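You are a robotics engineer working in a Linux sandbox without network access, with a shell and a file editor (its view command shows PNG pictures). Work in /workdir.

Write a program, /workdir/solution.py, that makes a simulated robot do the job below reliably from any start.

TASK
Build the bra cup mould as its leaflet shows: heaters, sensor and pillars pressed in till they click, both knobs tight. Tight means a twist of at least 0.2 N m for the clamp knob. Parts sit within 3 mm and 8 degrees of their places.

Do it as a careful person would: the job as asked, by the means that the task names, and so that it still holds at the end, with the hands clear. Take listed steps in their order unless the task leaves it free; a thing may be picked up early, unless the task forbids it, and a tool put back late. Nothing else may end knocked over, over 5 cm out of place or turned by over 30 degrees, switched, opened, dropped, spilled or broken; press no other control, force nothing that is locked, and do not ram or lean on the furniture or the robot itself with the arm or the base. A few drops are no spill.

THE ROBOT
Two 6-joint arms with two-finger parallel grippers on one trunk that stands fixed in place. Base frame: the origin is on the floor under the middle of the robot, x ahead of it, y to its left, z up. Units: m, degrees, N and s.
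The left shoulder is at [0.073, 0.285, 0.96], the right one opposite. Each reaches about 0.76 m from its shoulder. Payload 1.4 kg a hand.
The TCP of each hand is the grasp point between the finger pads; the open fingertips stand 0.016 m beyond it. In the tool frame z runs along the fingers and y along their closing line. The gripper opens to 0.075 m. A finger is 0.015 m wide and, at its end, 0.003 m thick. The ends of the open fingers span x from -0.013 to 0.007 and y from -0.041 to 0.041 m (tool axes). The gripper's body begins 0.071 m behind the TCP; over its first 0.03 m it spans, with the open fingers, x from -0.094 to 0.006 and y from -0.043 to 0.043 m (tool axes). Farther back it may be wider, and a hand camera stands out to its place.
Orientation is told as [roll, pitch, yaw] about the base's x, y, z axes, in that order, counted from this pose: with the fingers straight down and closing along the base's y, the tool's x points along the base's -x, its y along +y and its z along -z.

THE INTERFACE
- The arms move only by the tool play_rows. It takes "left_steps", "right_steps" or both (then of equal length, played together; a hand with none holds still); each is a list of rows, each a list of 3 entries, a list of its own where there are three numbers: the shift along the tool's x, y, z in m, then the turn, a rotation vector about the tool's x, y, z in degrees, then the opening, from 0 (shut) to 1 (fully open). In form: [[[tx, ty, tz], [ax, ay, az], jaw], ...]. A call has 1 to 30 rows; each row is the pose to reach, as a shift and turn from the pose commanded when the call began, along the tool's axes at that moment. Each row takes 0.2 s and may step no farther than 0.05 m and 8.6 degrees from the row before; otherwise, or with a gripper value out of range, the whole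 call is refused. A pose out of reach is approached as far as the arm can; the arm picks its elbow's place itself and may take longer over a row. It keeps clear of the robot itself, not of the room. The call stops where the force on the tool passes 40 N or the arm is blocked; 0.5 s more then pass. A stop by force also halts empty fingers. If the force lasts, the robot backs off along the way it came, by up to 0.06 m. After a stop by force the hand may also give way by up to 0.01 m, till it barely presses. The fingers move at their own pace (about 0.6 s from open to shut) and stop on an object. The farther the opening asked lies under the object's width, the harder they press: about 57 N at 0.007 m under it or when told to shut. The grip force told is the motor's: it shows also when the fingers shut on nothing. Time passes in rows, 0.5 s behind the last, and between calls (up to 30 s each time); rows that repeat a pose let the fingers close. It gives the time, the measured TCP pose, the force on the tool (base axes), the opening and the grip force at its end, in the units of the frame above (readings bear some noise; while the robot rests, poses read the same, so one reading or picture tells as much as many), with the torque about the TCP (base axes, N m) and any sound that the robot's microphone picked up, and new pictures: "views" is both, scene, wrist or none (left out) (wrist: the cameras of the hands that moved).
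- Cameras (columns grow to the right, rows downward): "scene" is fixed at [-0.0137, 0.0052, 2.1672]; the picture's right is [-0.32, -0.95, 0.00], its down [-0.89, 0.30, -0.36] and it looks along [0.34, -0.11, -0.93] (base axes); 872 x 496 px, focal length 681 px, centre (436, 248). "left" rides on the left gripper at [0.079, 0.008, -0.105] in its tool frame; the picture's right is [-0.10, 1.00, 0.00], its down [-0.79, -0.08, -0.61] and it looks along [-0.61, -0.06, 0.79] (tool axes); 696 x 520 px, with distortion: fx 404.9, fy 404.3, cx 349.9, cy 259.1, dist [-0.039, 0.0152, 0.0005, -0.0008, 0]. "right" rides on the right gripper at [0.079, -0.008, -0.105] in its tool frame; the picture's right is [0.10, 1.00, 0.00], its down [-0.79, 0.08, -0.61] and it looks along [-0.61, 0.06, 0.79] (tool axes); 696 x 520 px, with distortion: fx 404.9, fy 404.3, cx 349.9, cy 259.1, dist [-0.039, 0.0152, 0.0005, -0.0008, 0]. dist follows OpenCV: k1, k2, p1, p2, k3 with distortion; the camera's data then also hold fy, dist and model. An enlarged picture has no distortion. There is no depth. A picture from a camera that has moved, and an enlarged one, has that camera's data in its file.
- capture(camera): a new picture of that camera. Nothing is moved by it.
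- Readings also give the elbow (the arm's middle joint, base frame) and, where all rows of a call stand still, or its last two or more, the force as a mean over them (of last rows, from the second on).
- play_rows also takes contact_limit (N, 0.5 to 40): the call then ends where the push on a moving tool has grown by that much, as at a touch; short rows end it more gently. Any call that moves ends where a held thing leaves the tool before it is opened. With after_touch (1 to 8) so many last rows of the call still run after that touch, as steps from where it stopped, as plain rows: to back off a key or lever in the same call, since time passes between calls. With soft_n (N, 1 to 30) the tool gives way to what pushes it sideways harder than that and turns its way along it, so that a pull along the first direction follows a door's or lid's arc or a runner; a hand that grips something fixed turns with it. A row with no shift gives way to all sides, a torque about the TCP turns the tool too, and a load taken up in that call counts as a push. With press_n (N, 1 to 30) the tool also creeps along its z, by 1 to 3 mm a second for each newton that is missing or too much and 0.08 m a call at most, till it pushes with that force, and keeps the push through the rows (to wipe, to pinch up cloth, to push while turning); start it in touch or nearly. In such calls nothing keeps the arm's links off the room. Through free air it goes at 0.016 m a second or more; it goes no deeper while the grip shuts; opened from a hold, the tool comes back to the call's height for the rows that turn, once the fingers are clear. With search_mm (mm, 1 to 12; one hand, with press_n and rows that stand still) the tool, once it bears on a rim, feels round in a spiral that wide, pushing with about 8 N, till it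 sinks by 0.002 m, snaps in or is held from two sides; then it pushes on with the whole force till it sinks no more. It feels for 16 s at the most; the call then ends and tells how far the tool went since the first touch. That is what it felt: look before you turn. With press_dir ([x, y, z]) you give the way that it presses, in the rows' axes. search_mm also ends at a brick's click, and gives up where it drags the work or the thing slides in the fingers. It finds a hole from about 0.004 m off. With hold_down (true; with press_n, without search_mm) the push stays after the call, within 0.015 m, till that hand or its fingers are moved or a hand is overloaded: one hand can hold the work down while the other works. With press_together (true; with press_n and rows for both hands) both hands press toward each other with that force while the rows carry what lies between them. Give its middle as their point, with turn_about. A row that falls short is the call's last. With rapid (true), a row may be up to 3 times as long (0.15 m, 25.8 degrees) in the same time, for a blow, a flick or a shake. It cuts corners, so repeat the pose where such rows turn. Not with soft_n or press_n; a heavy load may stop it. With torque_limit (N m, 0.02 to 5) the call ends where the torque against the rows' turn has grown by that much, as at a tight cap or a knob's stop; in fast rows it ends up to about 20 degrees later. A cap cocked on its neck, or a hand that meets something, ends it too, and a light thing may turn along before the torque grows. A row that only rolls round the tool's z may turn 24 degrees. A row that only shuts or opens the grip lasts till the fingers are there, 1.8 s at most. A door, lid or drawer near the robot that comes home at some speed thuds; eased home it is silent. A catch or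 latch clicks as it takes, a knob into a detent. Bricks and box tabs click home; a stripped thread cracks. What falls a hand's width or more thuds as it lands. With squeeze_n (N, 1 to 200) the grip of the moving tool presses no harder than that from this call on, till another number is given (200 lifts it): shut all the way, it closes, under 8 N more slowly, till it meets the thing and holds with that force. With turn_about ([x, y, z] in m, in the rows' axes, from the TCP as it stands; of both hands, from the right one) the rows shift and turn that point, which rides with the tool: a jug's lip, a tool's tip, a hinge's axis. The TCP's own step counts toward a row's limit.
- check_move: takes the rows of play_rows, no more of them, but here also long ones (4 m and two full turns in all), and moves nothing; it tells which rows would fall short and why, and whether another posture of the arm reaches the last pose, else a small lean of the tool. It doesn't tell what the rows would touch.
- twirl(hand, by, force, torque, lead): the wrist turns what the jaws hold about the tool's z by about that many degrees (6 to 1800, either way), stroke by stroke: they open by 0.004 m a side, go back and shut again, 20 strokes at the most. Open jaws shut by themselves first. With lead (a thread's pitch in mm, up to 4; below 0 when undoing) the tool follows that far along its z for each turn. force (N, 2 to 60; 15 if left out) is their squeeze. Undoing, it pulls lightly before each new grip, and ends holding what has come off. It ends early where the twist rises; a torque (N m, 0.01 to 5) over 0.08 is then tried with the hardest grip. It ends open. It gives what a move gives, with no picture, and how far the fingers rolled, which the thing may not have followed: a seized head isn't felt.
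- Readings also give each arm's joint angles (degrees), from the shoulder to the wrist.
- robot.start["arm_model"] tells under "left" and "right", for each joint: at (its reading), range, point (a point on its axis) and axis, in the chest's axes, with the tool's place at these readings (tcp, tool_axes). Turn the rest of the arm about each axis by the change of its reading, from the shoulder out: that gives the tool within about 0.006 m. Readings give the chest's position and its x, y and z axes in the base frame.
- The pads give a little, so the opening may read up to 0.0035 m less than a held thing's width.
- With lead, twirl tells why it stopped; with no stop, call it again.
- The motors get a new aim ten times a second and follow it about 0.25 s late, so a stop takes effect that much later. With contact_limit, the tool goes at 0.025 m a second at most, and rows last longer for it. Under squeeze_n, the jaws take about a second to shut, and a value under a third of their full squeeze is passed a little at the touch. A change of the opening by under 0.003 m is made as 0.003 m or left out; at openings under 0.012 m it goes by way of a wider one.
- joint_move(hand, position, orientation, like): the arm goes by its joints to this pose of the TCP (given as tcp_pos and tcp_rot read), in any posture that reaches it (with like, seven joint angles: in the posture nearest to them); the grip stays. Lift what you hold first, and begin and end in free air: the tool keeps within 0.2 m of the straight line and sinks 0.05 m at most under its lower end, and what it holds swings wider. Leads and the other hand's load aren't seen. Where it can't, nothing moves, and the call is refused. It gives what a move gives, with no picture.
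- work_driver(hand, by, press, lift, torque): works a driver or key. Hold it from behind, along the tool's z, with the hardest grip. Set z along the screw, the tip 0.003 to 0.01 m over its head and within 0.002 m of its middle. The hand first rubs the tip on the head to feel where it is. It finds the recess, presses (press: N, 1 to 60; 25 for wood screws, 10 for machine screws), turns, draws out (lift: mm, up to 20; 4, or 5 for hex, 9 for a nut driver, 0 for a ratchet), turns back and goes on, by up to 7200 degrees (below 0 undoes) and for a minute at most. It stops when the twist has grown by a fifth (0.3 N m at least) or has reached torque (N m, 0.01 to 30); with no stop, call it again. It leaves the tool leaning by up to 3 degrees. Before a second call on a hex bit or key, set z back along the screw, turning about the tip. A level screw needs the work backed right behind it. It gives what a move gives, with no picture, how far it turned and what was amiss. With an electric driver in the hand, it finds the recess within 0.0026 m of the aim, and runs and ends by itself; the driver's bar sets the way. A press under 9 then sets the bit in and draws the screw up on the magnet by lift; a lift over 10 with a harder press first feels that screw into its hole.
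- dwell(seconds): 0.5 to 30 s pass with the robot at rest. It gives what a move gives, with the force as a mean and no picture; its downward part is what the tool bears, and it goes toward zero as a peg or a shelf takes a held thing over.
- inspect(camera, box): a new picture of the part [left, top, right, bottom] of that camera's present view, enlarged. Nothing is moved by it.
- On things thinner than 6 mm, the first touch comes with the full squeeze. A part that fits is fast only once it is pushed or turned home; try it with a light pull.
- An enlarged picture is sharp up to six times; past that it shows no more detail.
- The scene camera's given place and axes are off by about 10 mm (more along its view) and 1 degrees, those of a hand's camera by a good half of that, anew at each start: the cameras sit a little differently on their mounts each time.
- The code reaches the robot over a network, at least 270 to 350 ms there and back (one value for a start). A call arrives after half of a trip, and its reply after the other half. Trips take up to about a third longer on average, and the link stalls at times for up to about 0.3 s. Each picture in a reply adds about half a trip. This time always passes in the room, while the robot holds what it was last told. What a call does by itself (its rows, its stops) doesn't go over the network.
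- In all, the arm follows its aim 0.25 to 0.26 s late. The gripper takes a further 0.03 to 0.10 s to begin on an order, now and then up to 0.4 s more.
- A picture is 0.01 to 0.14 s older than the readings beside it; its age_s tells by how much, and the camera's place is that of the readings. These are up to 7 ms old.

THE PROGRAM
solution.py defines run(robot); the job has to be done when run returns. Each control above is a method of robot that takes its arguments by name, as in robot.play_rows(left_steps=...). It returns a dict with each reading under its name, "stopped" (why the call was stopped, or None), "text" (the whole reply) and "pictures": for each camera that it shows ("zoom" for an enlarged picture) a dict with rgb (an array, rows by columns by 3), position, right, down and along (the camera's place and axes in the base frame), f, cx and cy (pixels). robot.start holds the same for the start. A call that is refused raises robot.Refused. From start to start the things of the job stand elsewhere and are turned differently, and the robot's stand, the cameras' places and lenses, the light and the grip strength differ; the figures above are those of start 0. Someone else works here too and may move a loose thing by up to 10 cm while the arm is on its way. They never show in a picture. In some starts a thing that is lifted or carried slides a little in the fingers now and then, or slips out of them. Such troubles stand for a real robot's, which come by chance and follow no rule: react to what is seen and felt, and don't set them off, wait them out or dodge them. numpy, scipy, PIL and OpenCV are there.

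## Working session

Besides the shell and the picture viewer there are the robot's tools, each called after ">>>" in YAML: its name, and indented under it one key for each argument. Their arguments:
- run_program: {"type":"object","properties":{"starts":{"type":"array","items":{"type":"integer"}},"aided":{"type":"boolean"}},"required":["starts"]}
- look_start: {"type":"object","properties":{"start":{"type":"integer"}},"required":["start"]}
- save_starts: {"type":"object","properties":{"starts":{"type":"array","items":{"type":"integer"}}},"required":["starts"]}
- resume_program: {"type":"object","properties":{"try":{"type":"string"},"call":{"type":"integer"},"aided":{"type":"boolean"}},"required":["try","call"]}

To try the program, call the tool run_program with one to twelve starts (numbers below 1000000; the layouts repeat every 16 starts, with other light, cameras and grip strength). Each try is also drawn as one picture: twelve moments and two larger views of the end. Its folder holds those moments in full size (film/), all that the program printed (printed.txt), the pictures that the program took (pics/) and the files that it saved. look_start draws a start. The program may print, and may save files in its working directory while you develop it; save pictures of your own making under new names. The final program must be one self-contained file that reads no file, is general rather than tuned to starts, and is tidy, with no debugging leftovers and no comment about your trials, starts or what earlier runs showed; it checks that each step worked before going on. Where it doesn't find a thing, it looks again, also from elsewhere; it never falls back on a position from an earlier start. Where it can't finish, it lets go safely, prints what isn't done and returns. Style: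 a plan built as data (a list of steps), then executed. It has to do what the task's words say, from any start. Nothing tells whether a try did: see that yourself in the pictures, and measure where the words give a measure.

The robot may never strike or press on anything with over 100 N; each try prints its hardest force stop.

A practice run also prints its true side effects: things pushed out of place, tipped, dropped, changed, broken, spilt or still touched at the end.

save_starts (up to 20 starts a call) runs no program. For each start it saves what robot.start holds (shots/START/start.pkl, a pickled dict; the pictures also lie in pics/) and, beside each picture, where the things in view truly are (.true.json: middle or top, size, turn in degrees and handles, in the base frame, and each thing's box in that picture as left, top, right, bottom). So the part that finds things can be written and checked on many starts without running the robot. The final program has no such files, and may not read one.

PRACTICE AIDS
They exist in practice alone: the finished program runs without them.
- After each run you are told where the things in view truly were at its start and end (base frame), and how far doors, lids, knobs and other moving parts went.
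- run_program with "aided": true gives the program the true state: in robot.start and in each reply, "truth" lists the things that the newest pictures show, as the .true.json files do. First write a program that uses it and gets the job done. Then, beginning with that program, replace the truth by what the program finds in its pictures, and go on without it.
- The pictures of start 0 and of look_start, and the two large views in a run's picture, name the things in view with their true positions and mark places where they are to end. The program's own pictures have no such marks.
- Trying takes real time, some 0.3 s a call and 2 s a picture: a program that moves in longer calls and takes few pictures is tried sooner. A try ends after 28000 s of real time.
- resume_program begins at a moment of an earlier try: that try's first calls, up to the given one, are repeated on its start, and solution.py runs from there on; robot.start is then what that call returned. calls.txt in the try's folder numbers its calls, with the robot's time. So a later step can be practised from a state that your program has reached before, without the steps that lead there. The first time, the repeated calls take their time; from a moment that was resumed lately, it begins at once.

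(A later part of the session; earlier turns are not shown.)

```bash
cd /workdir; cat dev/src/40_models.py dev/src/45_finding.py
```

```text
# ------------------------------------------------------------------ the parts


def rectangle(x, y, z):
    corners = [(x, y, z), (-x, y, z), (-x, -y, z), (x, -y, z)]
    return list(zip(corners, corners[1:] + corners[:1]))


def slab(x, y, z, holes=(), dark=1):
    """A block from its half sizes and its range in z, with (x, y, radius) holes; all in mm."""
    x, y, z = x * MM, y * MM, np.multiply(z, MM)
    return Shape(box((-x, x), (-y, y), z), [(a * MM, b * MM, z[1], r * MM, dark, 0) for a, b, r in holes],
                 lines=rectangle(x, y, z[1]))


def turned(profile, rings):
    """A round body from its (radius, z) profile and the (radius, z, bevel) rings that show, in mm."""
    shape = Shape(Solids(), [np.multiply((0, 0, z, r, 0, bevel), MM) for r, z, bevel in rings])
    for (r0, z0), (r1, z1) in itertools.pairwise(np.multiply(profile, MM)):
        if z1 > z0 + 2.5 * MM:
            shape.cones.append((0, 0, z0, r0, z1, r1))
        if z1 > z0:
            steps = np.linspace((r0, z0), (r1, z1), int(abs(r1 - r0) / (4 * MM)) + 2)
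            for low, high in itertools.pairwise(steps):
                shape.solids += cylinder(min(low[0], high[0]), (low[1], high[1]))
    return shape


def headed(pin, head):
    """A pin with a head, from their radii in mm."""
    return turned([(pin - 0.7, 0), (pin, 1), (pin, 17), (head, 17), (head, 35.5), (head - 1.4, 37)],
                  [(pin, 0, -0.9), (pin, 17, 0), (head, 17, 0), (head, 37, 1.4)])


@dataclass
class Grasp:
    """The tool's pose on a part, the width held, the opening beforehand and a cost.

    A grasp that is not firm serves only to move a part over the table.
    """
    pose: np.ndarray
    width: float
    opening: float
    cost: float = 0.0
    firm: bool = True


def pinch(at, lean, bite, width, cost=0.0, play=16):
    """Fingers that lean about their closing line and reach past a point by bite; in mm and degrees."""
    T = at @ tool_axes(0, lean * DEG) @ shift(-1.0 * MM, 0, (bite - 16) * MM)
    return Grasp(T, width * MM, min((width + play) * MM, FULL_OPENING), cost)


def low_bite(depth, tilt):
    """The bite that takes the fingertips' lowest corner a depth below the point, at a tilt."""
    return (depth - 6 * abs(np.sin(tilt * DEG))) / np.cos(tilt * DEG)


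def rod_grasps(radius, height, bite, lying_height):
    """Grasps of a round part: from above while it stands, and by the fingertips while it lies."""
    grasps = []
    for play, cost in ((16, 0.0), (9, 0.4)):
        grasps += [pinch(shift(z=height * MM), lean, bite, 2 * radius, cost, play) for lean in (-30, -15, 0, 15, 30, 40, 50, 58)]
        grasps += [pinch(shift(z=lying_height * MM), lean, low_bite(radius - 1.2, abs(lean) - 90), 2 * radius, cost + 0.3, play)
                   for lean in (-115, -90, -65, -45, -37, 56, 70, 90, 115, 143)]
    return grasps


def rest_pose(height, tilt, spot):
    """A part tilted by some degrees, with the point spot of its axis at a height; in mm."""
    return shift(z=height * MM) @ rot("y", tilt * DEG) @ shift(z=-spot * MM)


@dataclass(eq=False)
class Kind:
    """A kind of thing: how it looks, how it may lie about and how it may be held.

    tint names its colour and size is how wide that shows. rests tell its poses on a level surface, and
    symmetry by how many degrees it may be turned about its axis. patch is a part of it by whose colour
    it is told from other things: that colour, and a radius and two heights in mm. lean is by how many
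    degrees it may lean and still go into a seat.
    """
    name: str
    count: int
    shape: Shape
    tint: str
    size: float
    rests: list
    grasps: list = field(default_factory=list)
    squeeze: float = 200
    mass: float = 0.0
    symmetry: int = 15
    patch: tuple = ()
    lean: int = 8

    @property
    def round(self):
        return self.symmetry < 180

    @property
    def small(self):
        return self.size < 0.03

    @property
    def middle(self):
        return self.rests[0][2] * MM

    @property
    def radius(self):
        return self.shape.solids.halves[:, 0].max()

    @property
    def length(self):
        return np.max(self.shape.solids.poses[:, 2, 3] + self.shape.solids.halves[:, 2])

    @property
    def spread(self):
        """How widely and in what steps its outline is sought round a first guess, in mm."""
        return (32, 4) if not self.tint else (4.5, 2.25) if self.small else (20, 5) if self.round else (72, 8)

    @property
    def looks(self):
        """The shape that is sought in pictures."""
        return SPRING_SHADOW if self is SPRING else self.shape

    def filtered(self, pictures):
        """The pictures in which that shape is sought."""
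        return [picture.blue_things if self is SPRING else picture for picture in pictures]

    @property
    def spins(self):
        return rot("z", np.arange(0, 360, self.symmetry) * DEG)


PLATE_TOP = TABLE + 21 * MM
FRAME_TOP = PLATE_TOP + 52 * MM
PILLAR_HOLES = [(62, 122), (62, -122), (-62, 122), (-62, -122)]
HEATER_HOLES = [(66, 64), (66, -64), (-66, 64), (-66, -64)]
DIE_HOLES = [(0, -64), (0, 64)]
SENSOR_HOLES = [(-30, 0)]
STUDS = [(62, 0), (-62, 0)]
PLATE_HOLES = [(*at, radius) for holes, radius in ((PILLAR_HOLES, 6), (HEATER_HOLES, 5.1), (DIE_HOLES, 15.2), (SENSOR_HOLES, 3.1))
               for at in holes]
STUD = turned([(4, 0), (4, 65), (3, 66)], [(4, 66, 1)])
PLATE = Kind("plate", 1, slab(80, 138, (-21, 0), PLATE_HOLES).plus(STUD, (62 * MM, 0, 0)).plus(STUD, (-62 * MM, 0, 0)), "", 0.16,
             [(21, 0, 0)], symmetry=360)
HEATER = Kind("heater", 4, headed(5, 8), "white", 14 * MM,
              [(8, 90, 27), (10, 180, 27)], rod_grasps(8, 29, 6, 27), patch=("brass", 3, 3, 15))
SENSOR = Kind("sensor", 1, headed(3, 6.5), "yellow", 12 * MM,
              [(6.5, 90, 27), (10, 180, 27)], rod_grasps(6.5, 29, 6, 27), patch=("yellow", 4, 19, 35))
PILLAR = Kind("pillar", 4, turned([(4, 0), (6, 2), (6, 83), (4, 85)], [(6, 0, -2), (6, 83, 0), (4, 85, 0)]), "", 12 * MM,
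              [(6, 90, 42.5)], rod_grasps(6, 66, 13, 58), mass=0.07, patch=("grey", 3.5, 5, 83), lean=4)
SPRING = Kind("spring", 4, turned([(10, 0), (10, 46)], [(10, 0, 0), (10, 46, 0), (6.6, 46, 0)]), "blue", 18 * MM,
              [(23, 0, 23), (10, 90, 23)], rod_grasps(10, 35, 9, 30), squeeze=25, patch=("blue", 8, 3, 44), lean=12)
SPRING_SHADOW = replace(turned([(9.8, 1), (9.8, 44)], [(9.8, 1, 0), (9.8, 44, 0)]), shadow=True)
KNOB = Kind("knob", 2, turned([(9, 0), (9, 4), (14, 4), (14, 14)], [(14, 4, 0), (14, 14, 0), (4.3, 14, 0)]), "black", 22 * MM,
            [(10, 0, 10)], [pinch(shift(z=11 * MM), lean, low_bite(9, lean), 28, cost, play)
                           for play, cost in ((16, 0.0), (9, 0.4)) for lean in (-20, -10, 0, 10, 20, 30, 40, 47, 53)],
            patch=("dark", 9, 6, 12), lean=4)
DIE = Kind("die", 2, turned([(14.7, 0), (14.7, 11), (26, 14.5), (41, 27.5), (49.5, 41), (52, 56)], [(52, 56, 0), (46.8, 56, 0)]), "steel", 0.07,
           [(30, 0, 28), (40, 0, 28), (31, 22, 28), (30, 43, 28)],
           [pinch(shift(0, side * 48 * MM, 48 * MM) @ rot("x", -side * 10 * DEG), lean, 10, 7, max(0, -1 - lean / 10), 20)
            for side in (-1, 1) for lean in range(-40, 51, 10)], mass=0.2, lean=20)
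FRAME_HOLES = [(*at, radius) for holes, radius in ((PILLAR_HOLES, 6.5), (STUDS, 4.9), (DIE_HOLES, 48.4)) for at in holes]
FRAME = Kind("frame", 1, slab(80, 138, (0, 6), FRAME_HOLES, 0).plus(slab(23, 7.5, (6, 28)), (0, 0, 0)), "red", 0.16,
             [(6, 0, 6), (18, 0, 6)],
             [pinch(shift(z=19 * MM) @ rot("z", turn * DEG), lean, low_bite(10, lean), width, cost)
              for turn, width, cost in ((0, 15, 0.0), (90, 46, 0.3)) for lean in range(-30, 51, 10)], mass=0.4, symmetry=180, lean=4)
RACK_PILLARS = [(35, y) for y in (100, 50, 0, -50)]
RACK_HOLES = {HEATER: [(-35, y) for y in (100, 50, 0, -50)], SENSOR: [(0, -100)], PILLAR: RACK_PILLARS}
RACK = Kind("rack", 1, slab(60, 125, (-22, 0), [(*at, 6.15) for at in RACK_HOLES[HEATER]] + [(0, -100, 4.1)]), "wood", 0.12,
            [(22, 0, 0)], symmetry=360)
DIE_RACK = Kind("die rack", 1, slab(41, 120, (-22, 0), [(0, -70, 16.5), (0, 70, 16.5)]), "wood", 0.07,
                [(22, 0, 0)], symmetry=360)
# Seats in a host: their places, the height of the part's lowest tip there and how deep it goes, in mm.
SEATS = {(PLATE, HEATER): (HEATER_HOLES, -17, 17), (PLATE, SENSOR): (SENSOR_HOLES, -17, 17),
         (PLATE, PILLAR): (PILLAR_HOLES, -16, 16), (PLATE, DIE): (DIE_HOLES, -10, 10),
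         (PLATE, SPRING): (PILLAR_HOLES, 0, 69), (PLATE, FRAME): ([(0, 0)], 46, 23), (PLATE, KNOB): (STUDS, 59.5, 7),
         (RACK, HEATER): (RACK_HOLES[HEATER], -17, 17), (RACK, SENSOR): (RACK_HOLES[SENSOR], -17, 17),
         (RACK, PILLAR): (RACK_PILLARS, -17.5, 17.5), (DIE_RACK, DIE): ([(0, -70), (0, 70)], -10, 10)}
SNAPS = (HEATER, SENSOR, PILLAR)
PARTS = (HEATER, SENSOR, PILLAR, DIE, SPRING, FRAME, KNOB)

# The leaflet stands on the middle of its foot. Its edges and ruled lines run between (y, z) ends, in mm.
LEAFLET_SETBACK, TABLE_DEPTH = 0.385, 0.595
LEAFLET_LEAN = rot("y", 29.5 * DEG)
LEAFLET_LINES = ([[(y, low), (y, 260)] for y, low in ((-210, 0), (-101, 96), (0, 8), (101, 96), (210, 0))]
                 + [[(-210, z), (210, z)] for z in (0, 96, 185)] + [[(-41, 12), (-41, 80)], [(-41, 80), (-158, 80)]])
LEAFLET = Shape(box((0, 0.15), (-0.21, 0.21), (0, 0.3)).at(LEAFLET_LEAN),
                lines=[apply(LEAFLET_LEAN, np.c_[[0, 0], ends] * MM) for ends in LEAFLET_LINES])
# What the arms keep off round the table, seen from the plate: other work, a shelf and a column.
NEIGHBOURS = (box((-0.4, 0.5), (-1.3, -0.69), (-0.1, 0.19)) + box((0.37, 0.9), (-1.3, 1.0), (-0.1, 0.2))
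              + box((-0.035, 0.6), (0.535, 1.0), (-0.7, 1.2)))
WIDE_LEAFLET = box((0, 0.15), (-0.28, 0.28), (0, 0.3)).at(shift(0.11, 0, -0.021) @ LEAFLET_LEAN)
TRUNK = box((-0.3, 0.1), (-0.1, 0.1), (0.0, 1.6)) + cylinder(0.08, (0.9, 1.04), 0.06, 0.3) + cylinder(0.08, (0.9, 1.04), 0.06, -0.3)
# ------------------------------------------------------------------ finding things

SURE = 1.05  # the merit of a fit above which it hardly ever is a mistake


def overhead(picture, height, step):
    """Pixels of a grid on a level plane round the picture's middle, and which of them show."""
    middle = picture.on_level(picture.centre * [1, 0.7], height)
    middle = picture.eye + (middle - picture.eye) * min(1.0, 0.5 / np.linalg.norm(middle - picture.eye))
    radius = np.clip(1.1 * np.linalg.norm(middle - picture.eye), 0.15, 0.32)
    x, y = np.meshgrid(*[np.arange(v - radius, v + radius, step) for v in middle[:2]])
    points = np.stack([x, y, np.full(x.shape, height)], -1)
    pixels = picture.project(points)
    steep = picture.eye[2] - height > 0.3 * np.linalg.norm(points - picture.eye, axis=2)
    return points, pixels, picture.sees(pixels) & steep & (picture.sample(picture.clear, pixels) > 0)


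def tint_amount(tone, tint):
    """How much of a tint each tone has, counted from the table's: 1 is just enough."""
    red, green, blue = np.moveaxis(tone, -1, 0)
    return np.clip({"blue": (blue - red) / 0.35,
                    "yellow": (green - blue - np.abs(red - green)) / 0.35,
                    "brass": (green - blue) / 0.12,
                    "red": (red - green - np.abs(green - blue)) / 0.2,
                    "steel": np.minimum(blue - red, 0.1) / 0.06,
                    "wood": np.minimum(red - green, green - blue) / 0.07,
                    "grey": 2 - np.maximum(red - blue, 0.5 * (blue - red)) / 0.15,
                    "dark": -np.maximum(red, blue) / 0.55}[tint], 0, 2.5)


def tint_map(tone, shown, tint):
    """How much each pixel has of a tint; white and black are told from what lies round them."""
    if tint not in ("white", "black"):
        return tint_amount(tone, tint)
    light = tone.mean(2)
    coarse = np.where(shown, light, np.median(light[shown]))[::3, ::3]
    around = cv2.medianBlur(np.clip(128 + 60 * coarse, 0, 255).astype(np.uint8), 15)
    contrast = light - (cv2.resize(around, light.shape[::-1]) - 128.0) / 60
    colourless = np.abs(tone[..., 0] - tone[..., 2]) < 0.25
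    return colourless * np.clip(contrast / (0.1 if tint == "white" else -0.4), -1, 2.5)


def colour_share(pictures, kind, T, others):
    """The least share of a part's patch that has its colour, in those pictures that show enough of it."""
    tint, radius, low, high = kind.patch
    angles, heights = grid(np.arange(0, 360, 45) * DEG, np.linspace(low, high, 7))
    points = apply(T, np.c_[radius * np.cos(angles), radius * np.sin(angles), heights] * MM)
    head = cylinder(kind.radius, ((high + 2) * MM, kind.length)).at(T) if kind is HEATER else Solids()
    shares = []
    for picture in pictures:
        pixels = picture.project(points)
        pixels = pixels[picture.sees(pixels) & ~(others + head + picture.screen).hide(points, picture.eye, -0.9 * MM)]
        if len(pixels) > 0.25 * len(points):
            shares.append(np.mean(tint_amount(picture.sample(picture.tone, pixels[None]) - picture.table_tone, tint) > 1))
    return min(shares, default=np.nan)


def fit_thing(pictures, kind, start, twists, reach, others):
    """Fit a thing's outline; a fit that lies on the wrong colour has no support."""
    fit = fit_outline(kind.filtered(pictures), kind.looks, start, twists, reach, others)
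    if kind.patch:
        fit.colour = colour_share(pictures, kind, fit.pose, others)
        fit.support *= not fit.colour < 0.4
    return fit


def seeds(picture, kind, level):
    """Points at which a thing of this kind may show: by its colour, or else all over."""
    step = max(kind.size / 12, 1.2 * MM)
    points, pixels, shown = overhead(picture, level + kind.rests[0][0] * MM, step)
    if not shown.any():
        return np.zeros((0, 3))
    if not kind.tint:
        every = int(0.06 / step)
        return points[::every, ::every][cv2.dilate(shown.astype(np.uint8), disc(every // 3))[::every, ::every] > 0]
    amount = shown * tint_map(picture.sample(picture.tone, pixels) - picture.table_tone, shown, kind.tint)
    amount = cv2.GaussianBlur(amount.astype(np.float32), (0, 0), 0.3 * kind.size / step)
    if kind is DIE:
        return points[::7, ::7][amount[::7, ::7] > 0.6]
    peaks = (amount > 0.7) & (amount >= cv2.dilate(amount, disc(int(0.9 * kind.size / step))))
    return points[peaks][np.argsort(-amount[peaks])]


def slack_of(kind, scale=1.0):
    """How far a thing's pose may be off from where it was thought to lie."""
    if kind is DIE:
        return freedom([4 * scale] * 3, [6 * scale] * 3)
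    if kind.round:
        return freedom([3 * scale, 3 * scale, 1.0], [0.5, 0.5, 6 * scale])
    return freedom([4 * scale, 4 * scale, 3 if kind is FRAME else 1.5], [2 if kind is FRAME else 0.3] * 2 + [2 * scale])


def nearest_rest(kind, T):
    return min(kind.rests, key=lambda rest: abs(np.cos(rest[1] * DEG) - T[2, 2]))


def rested(kind, T):
    """The pose nearest to T in which a small part lies or stands flat on the table or on the mould."""
    height, tilt, spot = nearest_rest(kind, T)
    x, y, z = (T @ shift(z=spot * MM))[:3, 3]
    level = min((TABLE, PLATE_TOP, FRAME_TOP), key=lambda level: abs(z - height * MM - level))
    return shift(x, y, level) @ rot("z", np.arctan2(T[1, 2], T[0, 2])) @ rest_pose(height, tilt, spot)


def refit(pictures, kind, start, others, scale=1.0, tries=4):
    """The best of a few fits of a thing that lies near a pose."""
    twists, chance = slack_of(kind, scale), np.random.default_rng(0)
    best = fit_thing(pictures, kind, start, twists, 5 * MM * scale, others)
    for _ in range(tries - 1):
        nudged = moved(best.pose, twists @ chance.normal(size=6) * [1, 1, kind is DIE, kind is DIE, kind is DIE, 1])
        best = max(best, fit_thing(pictures, kind, nudged, twists, 3 * MM, others), key=lambda fit: fit.support)
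    return best


def sightings(picture, kind, level, points, others):
    """Fits of things of a kind that rest on a level near some points, the best first."""
    spread, step = kind.spread
    offsets = np.stack(grid(*[np.arange(-spread, spread + 1e-6, step) * MM] * 2, [0.0]), 1)
    guesses = []
    for pixel in picture.project(points):
        poses = []
        for height, tilt, spot in kind.rests:
            headings = np.arange(0, 360, 4 if not kind.round else 15 if tilt % 180 else 360) * DEG
            place = picture.on_level(pixel, level + height * MM)
            poses += list(shift(*place[:2], level) @ rot("z", headings) @ rest_pose(height, tilt, spot))
        guesses += search_outline(kind.filtered([picture]), kind.looks, poses, offsets, 0.7 * step * MM, 3)
    guesses.sort(key=lambda guess: -guess[0])
    fits = [fit_thing([picture], kind, T, slack_of(kind), 1.2 * step * MM, others)
            for score, T in guesses[:3 * kind.count + 6] if score > 0.15]
    return sorted(fits, key=lambda fit: -fit.merit)


@dataclass(eq=False)
class Thing:
    """A thing on the bench, with the merit of its sighting; it is lost when it is no longer there.

    It may sit in a host; it is placed in its seat of the mould, and then done.
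    """
    kind: Kind
    pose: np.ndarray
    merit: float = 0.0
    host: "Thing" = None
    placed: bool = False
    done: bool = False
    lost: bool = False

    @property
    def solids(self):
        return self.kind.shape.solids.at(self.pose)

    @property
    def middle(self):
        return (self.pose @ shift(z=self.kind.middle))[:3, 3]


@dataclass(eq=False)
class Place:
    """Where a thing may be put, on the table or so deep into a host, and what that costs."""
    local: np.ndarray
    depth: float = 0.0
    host: Thing = None
    cost: float = 0.0

    @property
    def pose(self):
        return self.host.pose @ self.local if self.host else self.local

    def spun(self, spin):
        return replace(self, local=self.local @ spin)

    def tool(self, grasp, height=0.0):
        return raised(self.pose @ grasp.pose, height)
```

```bash
cd /workdir; cat dev/src/50_motion.py; sed -n 1,200p dev/src/60_bench.py
```

```text
# ------------------------------------------------------------------ moving clear of things

# A finger in slices along the tool's z: from, to, back edge, front edge and thickness, in mm.
FINGER_SLICES = np.array([(16, 11, -4, 7, 3.5), (11, 4, -8, 7, 5), (4, -6, -13, 8, 8), (-6, -18, -20, 9, 11),
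                          (-18, -30, -29, 10, 15), (-30, -42, -42, 12, 19), (-42, -51, -64, 13, 22),
                          (-51, -66, -93, 15, 26)])
FOLDED = np.array([0, -22, 98, 82, 0, 0]) * DEG
FOLDED_ARM = box((-0.16, 0.31), (-0.075, 0.075), (0.09, 0.43))


def hand_solids(opening):
    """Fingers and gripper body in the tool frame."""
    solids = box((-0.094, 0.018), (-0.05, 0.05), (-0.1, -0.066))
    for high, low, back, front, thick in FINGER_SLICES * MM:
        for sense in (-1, 1):
            solids += box((back, front), sorted([sense * opening / 2, sense * (opening / 2 + thick)]), (low, high))
    return solids


def skin(solids, spacing=9 * MM):
    """Points that cover the surface of some solids."""
    points = []
    for T, half, is_round in zip(solids.poses, solids.halves, solids.rounds):
        local = np.stack(grid(*[np.linspace(-1, 1, int(2 * h / spacing) + 2) for h in half]), 1)
        local = local[np.abs(local).max(1) > 0.999]
        if is_round:
            local[:, :2] = unit(local[:, :2]) * np.abs(local[:, :2]).max(1, keepdims=True)
        points.append(apply(T, local * half))
    return np.concatenate(points)


@lru_cache(maxsize=64)
def hand_balls(arm, opening):
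    """Balls (x, y, z, radius) in the tool frame that cover the hand and its camera with a margin."""
    points = np.unique(np.round(skin(hand_solids(opening), 14 * MM) / (2 * MM)), axis=0, return_index=True)[1]
    points = skin(hand_solids(opening), 14 * MM)[points]
    camera = box((-0.01, 0.01), (-0.01, 0.01), (-0.024, 0)).at(arm.given_mount)
    rod = np.linspace(camera.poses[0, :3, 3], [-0.02, 0, -0.122], 9)[1:]
    motor = np.linspace([-HAND_OFFSET, 0, -0.11], [-HAND_OFFSET, 0, -HAND_LENGTH], 4)
    return np.vstack([np.c_[group, np.broadcast_to(radius, len(group))] for group, radius in (
        (points, np.clip(-0.03 * points[:, 2], 0, 3 * MM)), (skin(camera, 0.02), 2.5 * MM), (rod, 0.012), (motor, 0.036))])


def laden_balls(arm, opening):
    """The hand's balls with those of the thing that it holds."""
    if not arm.held:
        return hand_balls(arm, opening)
    load = skin(arm.held.kind.shape.solids.at(inverse(arm.grasp.pose)), max(9 * MM, arm.held.kind.size / 6))
    return np.r_[hand_balls(arm, opening), np.c_[load, np.zeros(len(load))]]


def lowest(arm, q, balls):
    """The height of the lowest of the tool's balls, for each q."""
    tcp = arm.base @ forward(q)
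    return np.min(tcp[..., 2, :3] @ balls[:, :3].T - balls[:, 3], -1) + tcp[..., 2, 3]


def clearance(arm, q, solids, balls):
    """The least gap between the arm with these balls on its tool and the solids, for each q."""
    _, elbow, pitch, yaw, tcp = (arm.base @ T for T in link_frames(q))
    links = np.stack([yaw[:, :3, 3]] + [pitch[:, :3, 3] * (1 - k) + elbow[:, :3, 3] * k for k in (0, 0.2, 0.4, 0.6)], 1)
    points = np.concatenate([apply(tcp, balls[:, :3]), links], 1)
    radii = np.r_[balls[:, 3], np.full(links.shape[1], 0.04)]
    gaps = np.empty(points.shape[:2])
    for group, far in ((radii < 0.01, 0.035), (radii >= 0.01, 0.07)):
        gaps[:, group] = solids.distance(points[:, group], far) - radii[group]
    return gaps.min(1)


def joint_path(corners, stride=0.03):
    """Joint angles through some corners, in even steps that ease off at both ends."""
    weights = np.array([0.55, 0.55, 0.4, 0.3, 0.3, 0.25])
    lengths = np.r_[0, np.cumsum(np.linalg.norm(np.diff(corners, axis=0) * weights, axis=1) + 1e-9)]
    count = int(lengths[-1] / stride) + 2
    even = np.arange(1, count + 1) / count
    along = lengths[-1] * (even - np.sin(2 * np.pi * even) / (2 * np.pi) * min(1.0, 6 / count))
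    return np.stack([np.interp(along, lengths, column) for column in np.transpose(corners)], 1)


def route(arm, start, goal, solids, balls, chance):
    """A joint path that keeps clear, by lifting at the shoulder, folding the arm or swerving on the way."""
    def detours(q):
        lifted = [q - [0, angle * DEG, 0, 0, 0, 0] for angle in (0, 5, 11, 20)]
        return lifted + [q + share * (FOLDED - q) * [0, 1, 1, 1, 1, 0] for share in (0.5, 1.0)]

    ends, ups, downs = np.array([start, goal]), detours(start), detours(goal)
    ways = [[ups[a], downs[b]] for a, b in sorted(itertools.product(range(6), repeat=2), key=sum)]
    ways += [[ups[a], (ups[4] + downs[4]) / 2 + chance.normal(size=6) * 20 * DEG, downs[b] + chance.normal(size=6) * 2 * b * DEG]
             for a, b in chance.integers(6, size=(300, 2))]
    end_gaps, end_heights = clearance(arm, ends, solids, balls) - 2 * MM, lowest(arm, ends, balls) - 3 * MM
    best, best_gap = None, -0.01
    for count, way in enumerate(ways):
        if count > 100 and best is not None:
            break
        corners = np.array([start, *way, goal])
        path = joint_path(corners, 0.014)
        away = np.linalg.norm(forward(path)[:, None, :3, 3] - forward(ends)[:, :3, 3], axis=2)
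        gap = (lowest(arm, path, balls) - np.minimum((end_heights + 0.5 * np.maximum(away - 0.02, 0)).min(1), TABLE + 0.07)).min()
        if gap > best_gap and arm.room(corners).min() >= min(0.0, arm.room(ends).min()):
            gap = min(gap, (clearance(arm, path, solids, balls) - np.minimum((end_gaps + 0.2 * away).min(1), 0.02)).min())
            if gap > best_gap:
                best, best_gap = joint_path(corners), gap
            if gap >= 0:
                break
    return best


def viewpoints(arm, targets, distances, slants, solids, chance):
    """Joint angles, drawn by chance, from which the camera sees a target a little above the fingertips."""
    count = 6000
    heading, spin = chance.uniform(-np.pi, np.pi, (2, count))
    cameras = (shift(*chance.choice(targets, count).T) @ tool_axes(heading, chance.uniform(*slants, count) * DEG, spin)
               @ shift(z=-chance.uniform(*distances, count)) @ rot("x", -14 * DEG))
    q = arm.solve(cameras @ inverse(arm.mount))
    q = q[arm.room(q) > 6 * DEG][:150]
    return q[clearance(arm, q, solids, hand_balls(arm, FULL_OPENING)) > 0.025]
# ------------------------------------------------------------------ the bench


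class Bench:
    """What is known of the work table, and how the arms move over it and look at it."""

    def __init__(self, robot):
        self.arms = [Arm(robot, side) for side in ("right", "left")]
        self.mould = self.table = None
        self.front = -0.2
        self.leaflet = Solids()
        self.unknown = box((0.22, 1.2), (-1.0, 0.7), (TABLE, 0.85))
        self.things = []
        self.spots = self.bare = self.rack_home = None
        self.table_tones = {arm.side: [] for arm in self.arms}
        self.last_pictures = {}
        self.chance = np.random.default_rng(0)

    def loose(self, kind):
        return [thing for thing in self.things if thing.kind is kind and not thing.done]

    def fitted(self, kind):
        return sum(thing.kind is kind and thing.done for thing in self.things)

    @contextlib.contextmanager
    def supposing(self, without=(), more=()):
        """For a while, take it that some things are gone and others are there."""
        things = self.things
        self.things = [thing for thing in things if thing not in without] + list(more)
        try:
            yield
        finally:
            self.things = things

    def guests(self, host):
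        return [thing for thing in self.things if thing.host is host]

    def solids(self, without=()):
        """Everything on the table."""
        return sum((thing.solids for thing in self.things if thing not in without and not self.holder(thing)), self.leaflet)

    def holder(self, thing):
        return next((arm for arm in self.arms if arm.held is thing), None)

    def other(self, arm):
        return self.arms[arm is self.arms[0]]

    def nearest_arm(self, point):
        """The arm to look at a point with: a near one, and rather the one that is at work."""
        return min(self.arms, key=lambda arm: np.linalg.norm(point - arm.base[:3, 3]) + 0.12 * self.folded(arm))

    def folded(self, arm):
        return np.abs(arm.joints - FOLDED).max() < 8 * DEG

    def obstacles(self, arm, without=()):
        """All but the table top that this arm has to keep off."""
        edge = min(0.18, self.table[0, 3] + self.front - 0.05) if self.mould else 0.18
        platform = box((-0.2, edge), (-0.47, 0.47), (0.835, 0.9))
        solids = TRUNK + platform + FOLDED_ARM.at(self.other(arm).given_base) + self.unknown + self.solids(without)
        return solids + NEIGHBOURS.at(self.table) if self.mould else solids

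    def on_table(self, points, margin=0.0):
        x, y, _ = apply(inverse(self.table), points).T
        return (x > self.front + margin) & (x < self.front + TABLE_DEPTH - margin) & (y > margin - 0.68) & (y < 0.51 - margin)

    def set_pose(self, thing, T):
        """Note a thing's pose; what sits in it goes along."""
        for guest in self.guests(thing):
            guest.pose = T @ inverse(thing.pose) @ guest.pose
        thing.pose = T

    def shape_of(self, host):
        shape = host.kind.shape
        for guest in self.guests(host):
            shape = shape.plus(guest.kind.shape, (inverse(host.pose) @ guest.pose)[:3, 3])
        return shape

    # ---- moving

    def travel(self, arm, goals, opening=None):
        """Take an arm through free air to the first of some postures that it can get to."""
        self.fold(self.other(arm))
        self.steer(arm, goals, arm.opening if opening is None else opening)

    def fold(self, arm):
        if not self.folded(arm):
            self.steer(arm, [FOLDED], arm.opening)

    def steer(self, arm, goals, opening):
        balls = laden_balls(arm, max(arm.width, opening))
        for goal in goals[:6]:
            if arm.lost:
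                arm.resync()
            path = route(arm, arm.joints, goal, self.obstacles(arm), balls, self.chance)
            if path is not None:
                arm.opening = opening
                try:
                    return arm.follow(path)
                except Trouble:
                    if arm.held:
                        raise
        raise Trouble(f"the {arm.side} arm finds no free way")

    def views_of(self, arm, point, nearest):
        """Postures from which the camera looks down at a point, from about as near as told."""
        for farther in (0.0, 0.05, 0.1, 0.2):
            q = viewpoints(arm, [point], (nearest, nearest + 0.04 + farther), (0, 45 + 100 * farther), self.obstacles(arm), self.chance)
            if len(q) > 20:
                break
        return q

    def view(self, arm, point, nearest, whim=0.0, like=None):
        """A picture of a point from a steep place, in a posture like the present or a given one, but for a whim."""
        q = self.views_of(arm, point, nearest)
        like = (arm.joints if like is None else like) + whim * self.chance.normal(size=6)
        steep = -(arm.base @ forward(q) @ arm.mount)[:, 2, 2]
        self.travel(arm, q[np.argsort(np.linalg.norm(q - like, axis=1) - 2 * steep)], FULL_OPENING)
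        return self.look(arm)

    def look(self, arm, box=None):
        picture = arm.look(box)
        picture.cover(hand_solids(arm.width).at(arm.tool))
        keep(picture, f"p{arm.robot.n}")  # dev
        return picture

    # ---- calibrating on the plate

    def see_plate(self, picture, slack):
        """The plate's pose as its holes show in this picture, or None."""
        holes = np.multiply(PLATE_HOLES, MM)
        T, matched = match_holes(picture, holes, PLATE_TOP, slack, self.mould.pose if self.mould else None)
        if len(matched) < 5:
            return None
        points = np.c_[holes[list(matched), :2], np.zeros(len(matched))]
        pixels, twists = np.array(list(matched.values())), freedom([30] * 3, [5] * 3)
        amounts = least_squares(lambda a: np.r_[(picture.project(apply(moved(T, twists @ a), points)) - pixels).ravel(), a],
                                np.zeros(6), loss="soft_l1").x
        fit = fit_outline([picture], PLATE.shape, moved(T, twists @ amounts), freedom([5] * 3, [1.5] * 3), 3 * MM)
        return fit.pose if fit.support > 0.55 else None

    def find_plate(self, arm):
        for x, y in ((0.52, -0.07), (0.45, -0.2), (0.62, -0.1), (0.45, 0.05)) * 2:
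            q = viewpoints(arm, [(x, y, PLATE_TOP)], (0.38, 0.44), (15, 45), self.obstacles(arm), self.chance)
            if len(q):
                self.travel(arm, q[np.abs(q - arm.joints).sum(1).argsort()])
                picture = self.look(arm)
                T = self.see_plate(picture, 0.2)
                if T is not None:
                    self.mould = Thing(PLATE, flat(T, PLATE_TOP), done=True)
                    self.things.append(self.mould)
                    arm.calibrate(self.mould.pose @ inverse(T) @ picture.place)
                    self.centre_on(arm)
                    return
        raise Trouble("the plate is not in sight")

    def centre_on(self, arm):
        """Shift and turn the world frame so that this arm's base lies where the robot tells it."""
        change = flat(arm.given_base) @ inverse(flat(arm.base @ rot("z", arm.errors[6])))
        self.mould.pose = change @ self.mould.pose
        arm.views = [(joints, change @ place) for joints, place in arm.views]
        arm.calibrate(arm.views.pop()[1])
        self.table, self.leaflet = self.mould.pose, WIDE_LEAFLET.at(self.mould.pose)

    def calibrate(self, arm, count=9):
        """Look at the plate from postures that differ much and fit the arm's errors; give the pictures."""
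        taken, pictures = [arm.joints], []
        for attempt in range(2 * count):
            q = self.views_of(arm, self.mould.middle, 0.36 - 0.035 * min(len(arm.views), 3))
            novelty = np.linalg.norm((q[:, None] - taken) * [2, 1, 1, 1, 1, 0.5], axis=2).min(1)
            steep = -(arm.base @ forward(q) @ arm.mount)[:, 2, 2]
            self.travel(arm, q[np.argsort(-novelty if arm.views else 0.3 * np.abs(q[:, 4]) - steep - attempt * novelty)])
            taken.append(arm.joints)
            picture = self.look(arm)
            T = self.see_plate(picture, 0.2 if len(arm.views) < 3 else 0.06)
            log(arm.side, attempt, None if T is None else mm(difference(T, self.mould.pose)))  # dev
            if T is not None:
                arm.calibrate(self.mould.pose @ inverse(T) @ picture.place)
                pictures.append(picture)
                if arm is self.arms[0]:
                    self.centre_on(arm)
            if len(arm.views) >= count:
                break
        if len(pictures) < 5:
            raise Trouble(f"the {arm.side} camera does not make out the plate")
        self.last_pictures[arm.side] = pictures[-1]
        return [Picture(p.rgb, p.f, p.centre, place).cover(p.screen.at(place @ inverse(p.place)))
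                for p, (_, place) in zip(pictures, arm.views[-len(pictures):])]

    def find_leaflet(self, pictures):
        """Place the leaflet, and by it the table's edges."""
        offsets = np.stack(grid(np.arange(-0.05, 0.051, 0.004), np.arange(-0.08, 0.081, 0.005), [0.0]), 1)
        plate = flat(self.mould.pose, TABLE)
        guesses = search_outline(pictures, LEAFLET, plate @ shift(0.148) @ rot("z", np.arange(-10, 11) * DEG), offsets, 3 * MM, 3)
        fit = max((fit_outline(pictures, LEAFLET, T, freedom([3, 3, 1], [0.1, 1, 0.7]), 4 * MM) for _, T in guesses),
                  key=lambda fit: fit.support)
        log("leaflet", fit.support, fit.count, mm(difference(fit.pose, self.mould.pose)))  # dev
        if fit.support > 0.4:
            self.leaflet = LEAFLET.solids.at(flat(fit.pose, TABLE))
        self.front = (inverse(plate) @ fit.pose)[0, 3] - LEAFLET_SETBACK
        spots = np.stack(grid(np.arange(0.1, 1.1, 0.015), np.arange(-1.0, 0.7, 0.015), [TABLE]), 1)
```

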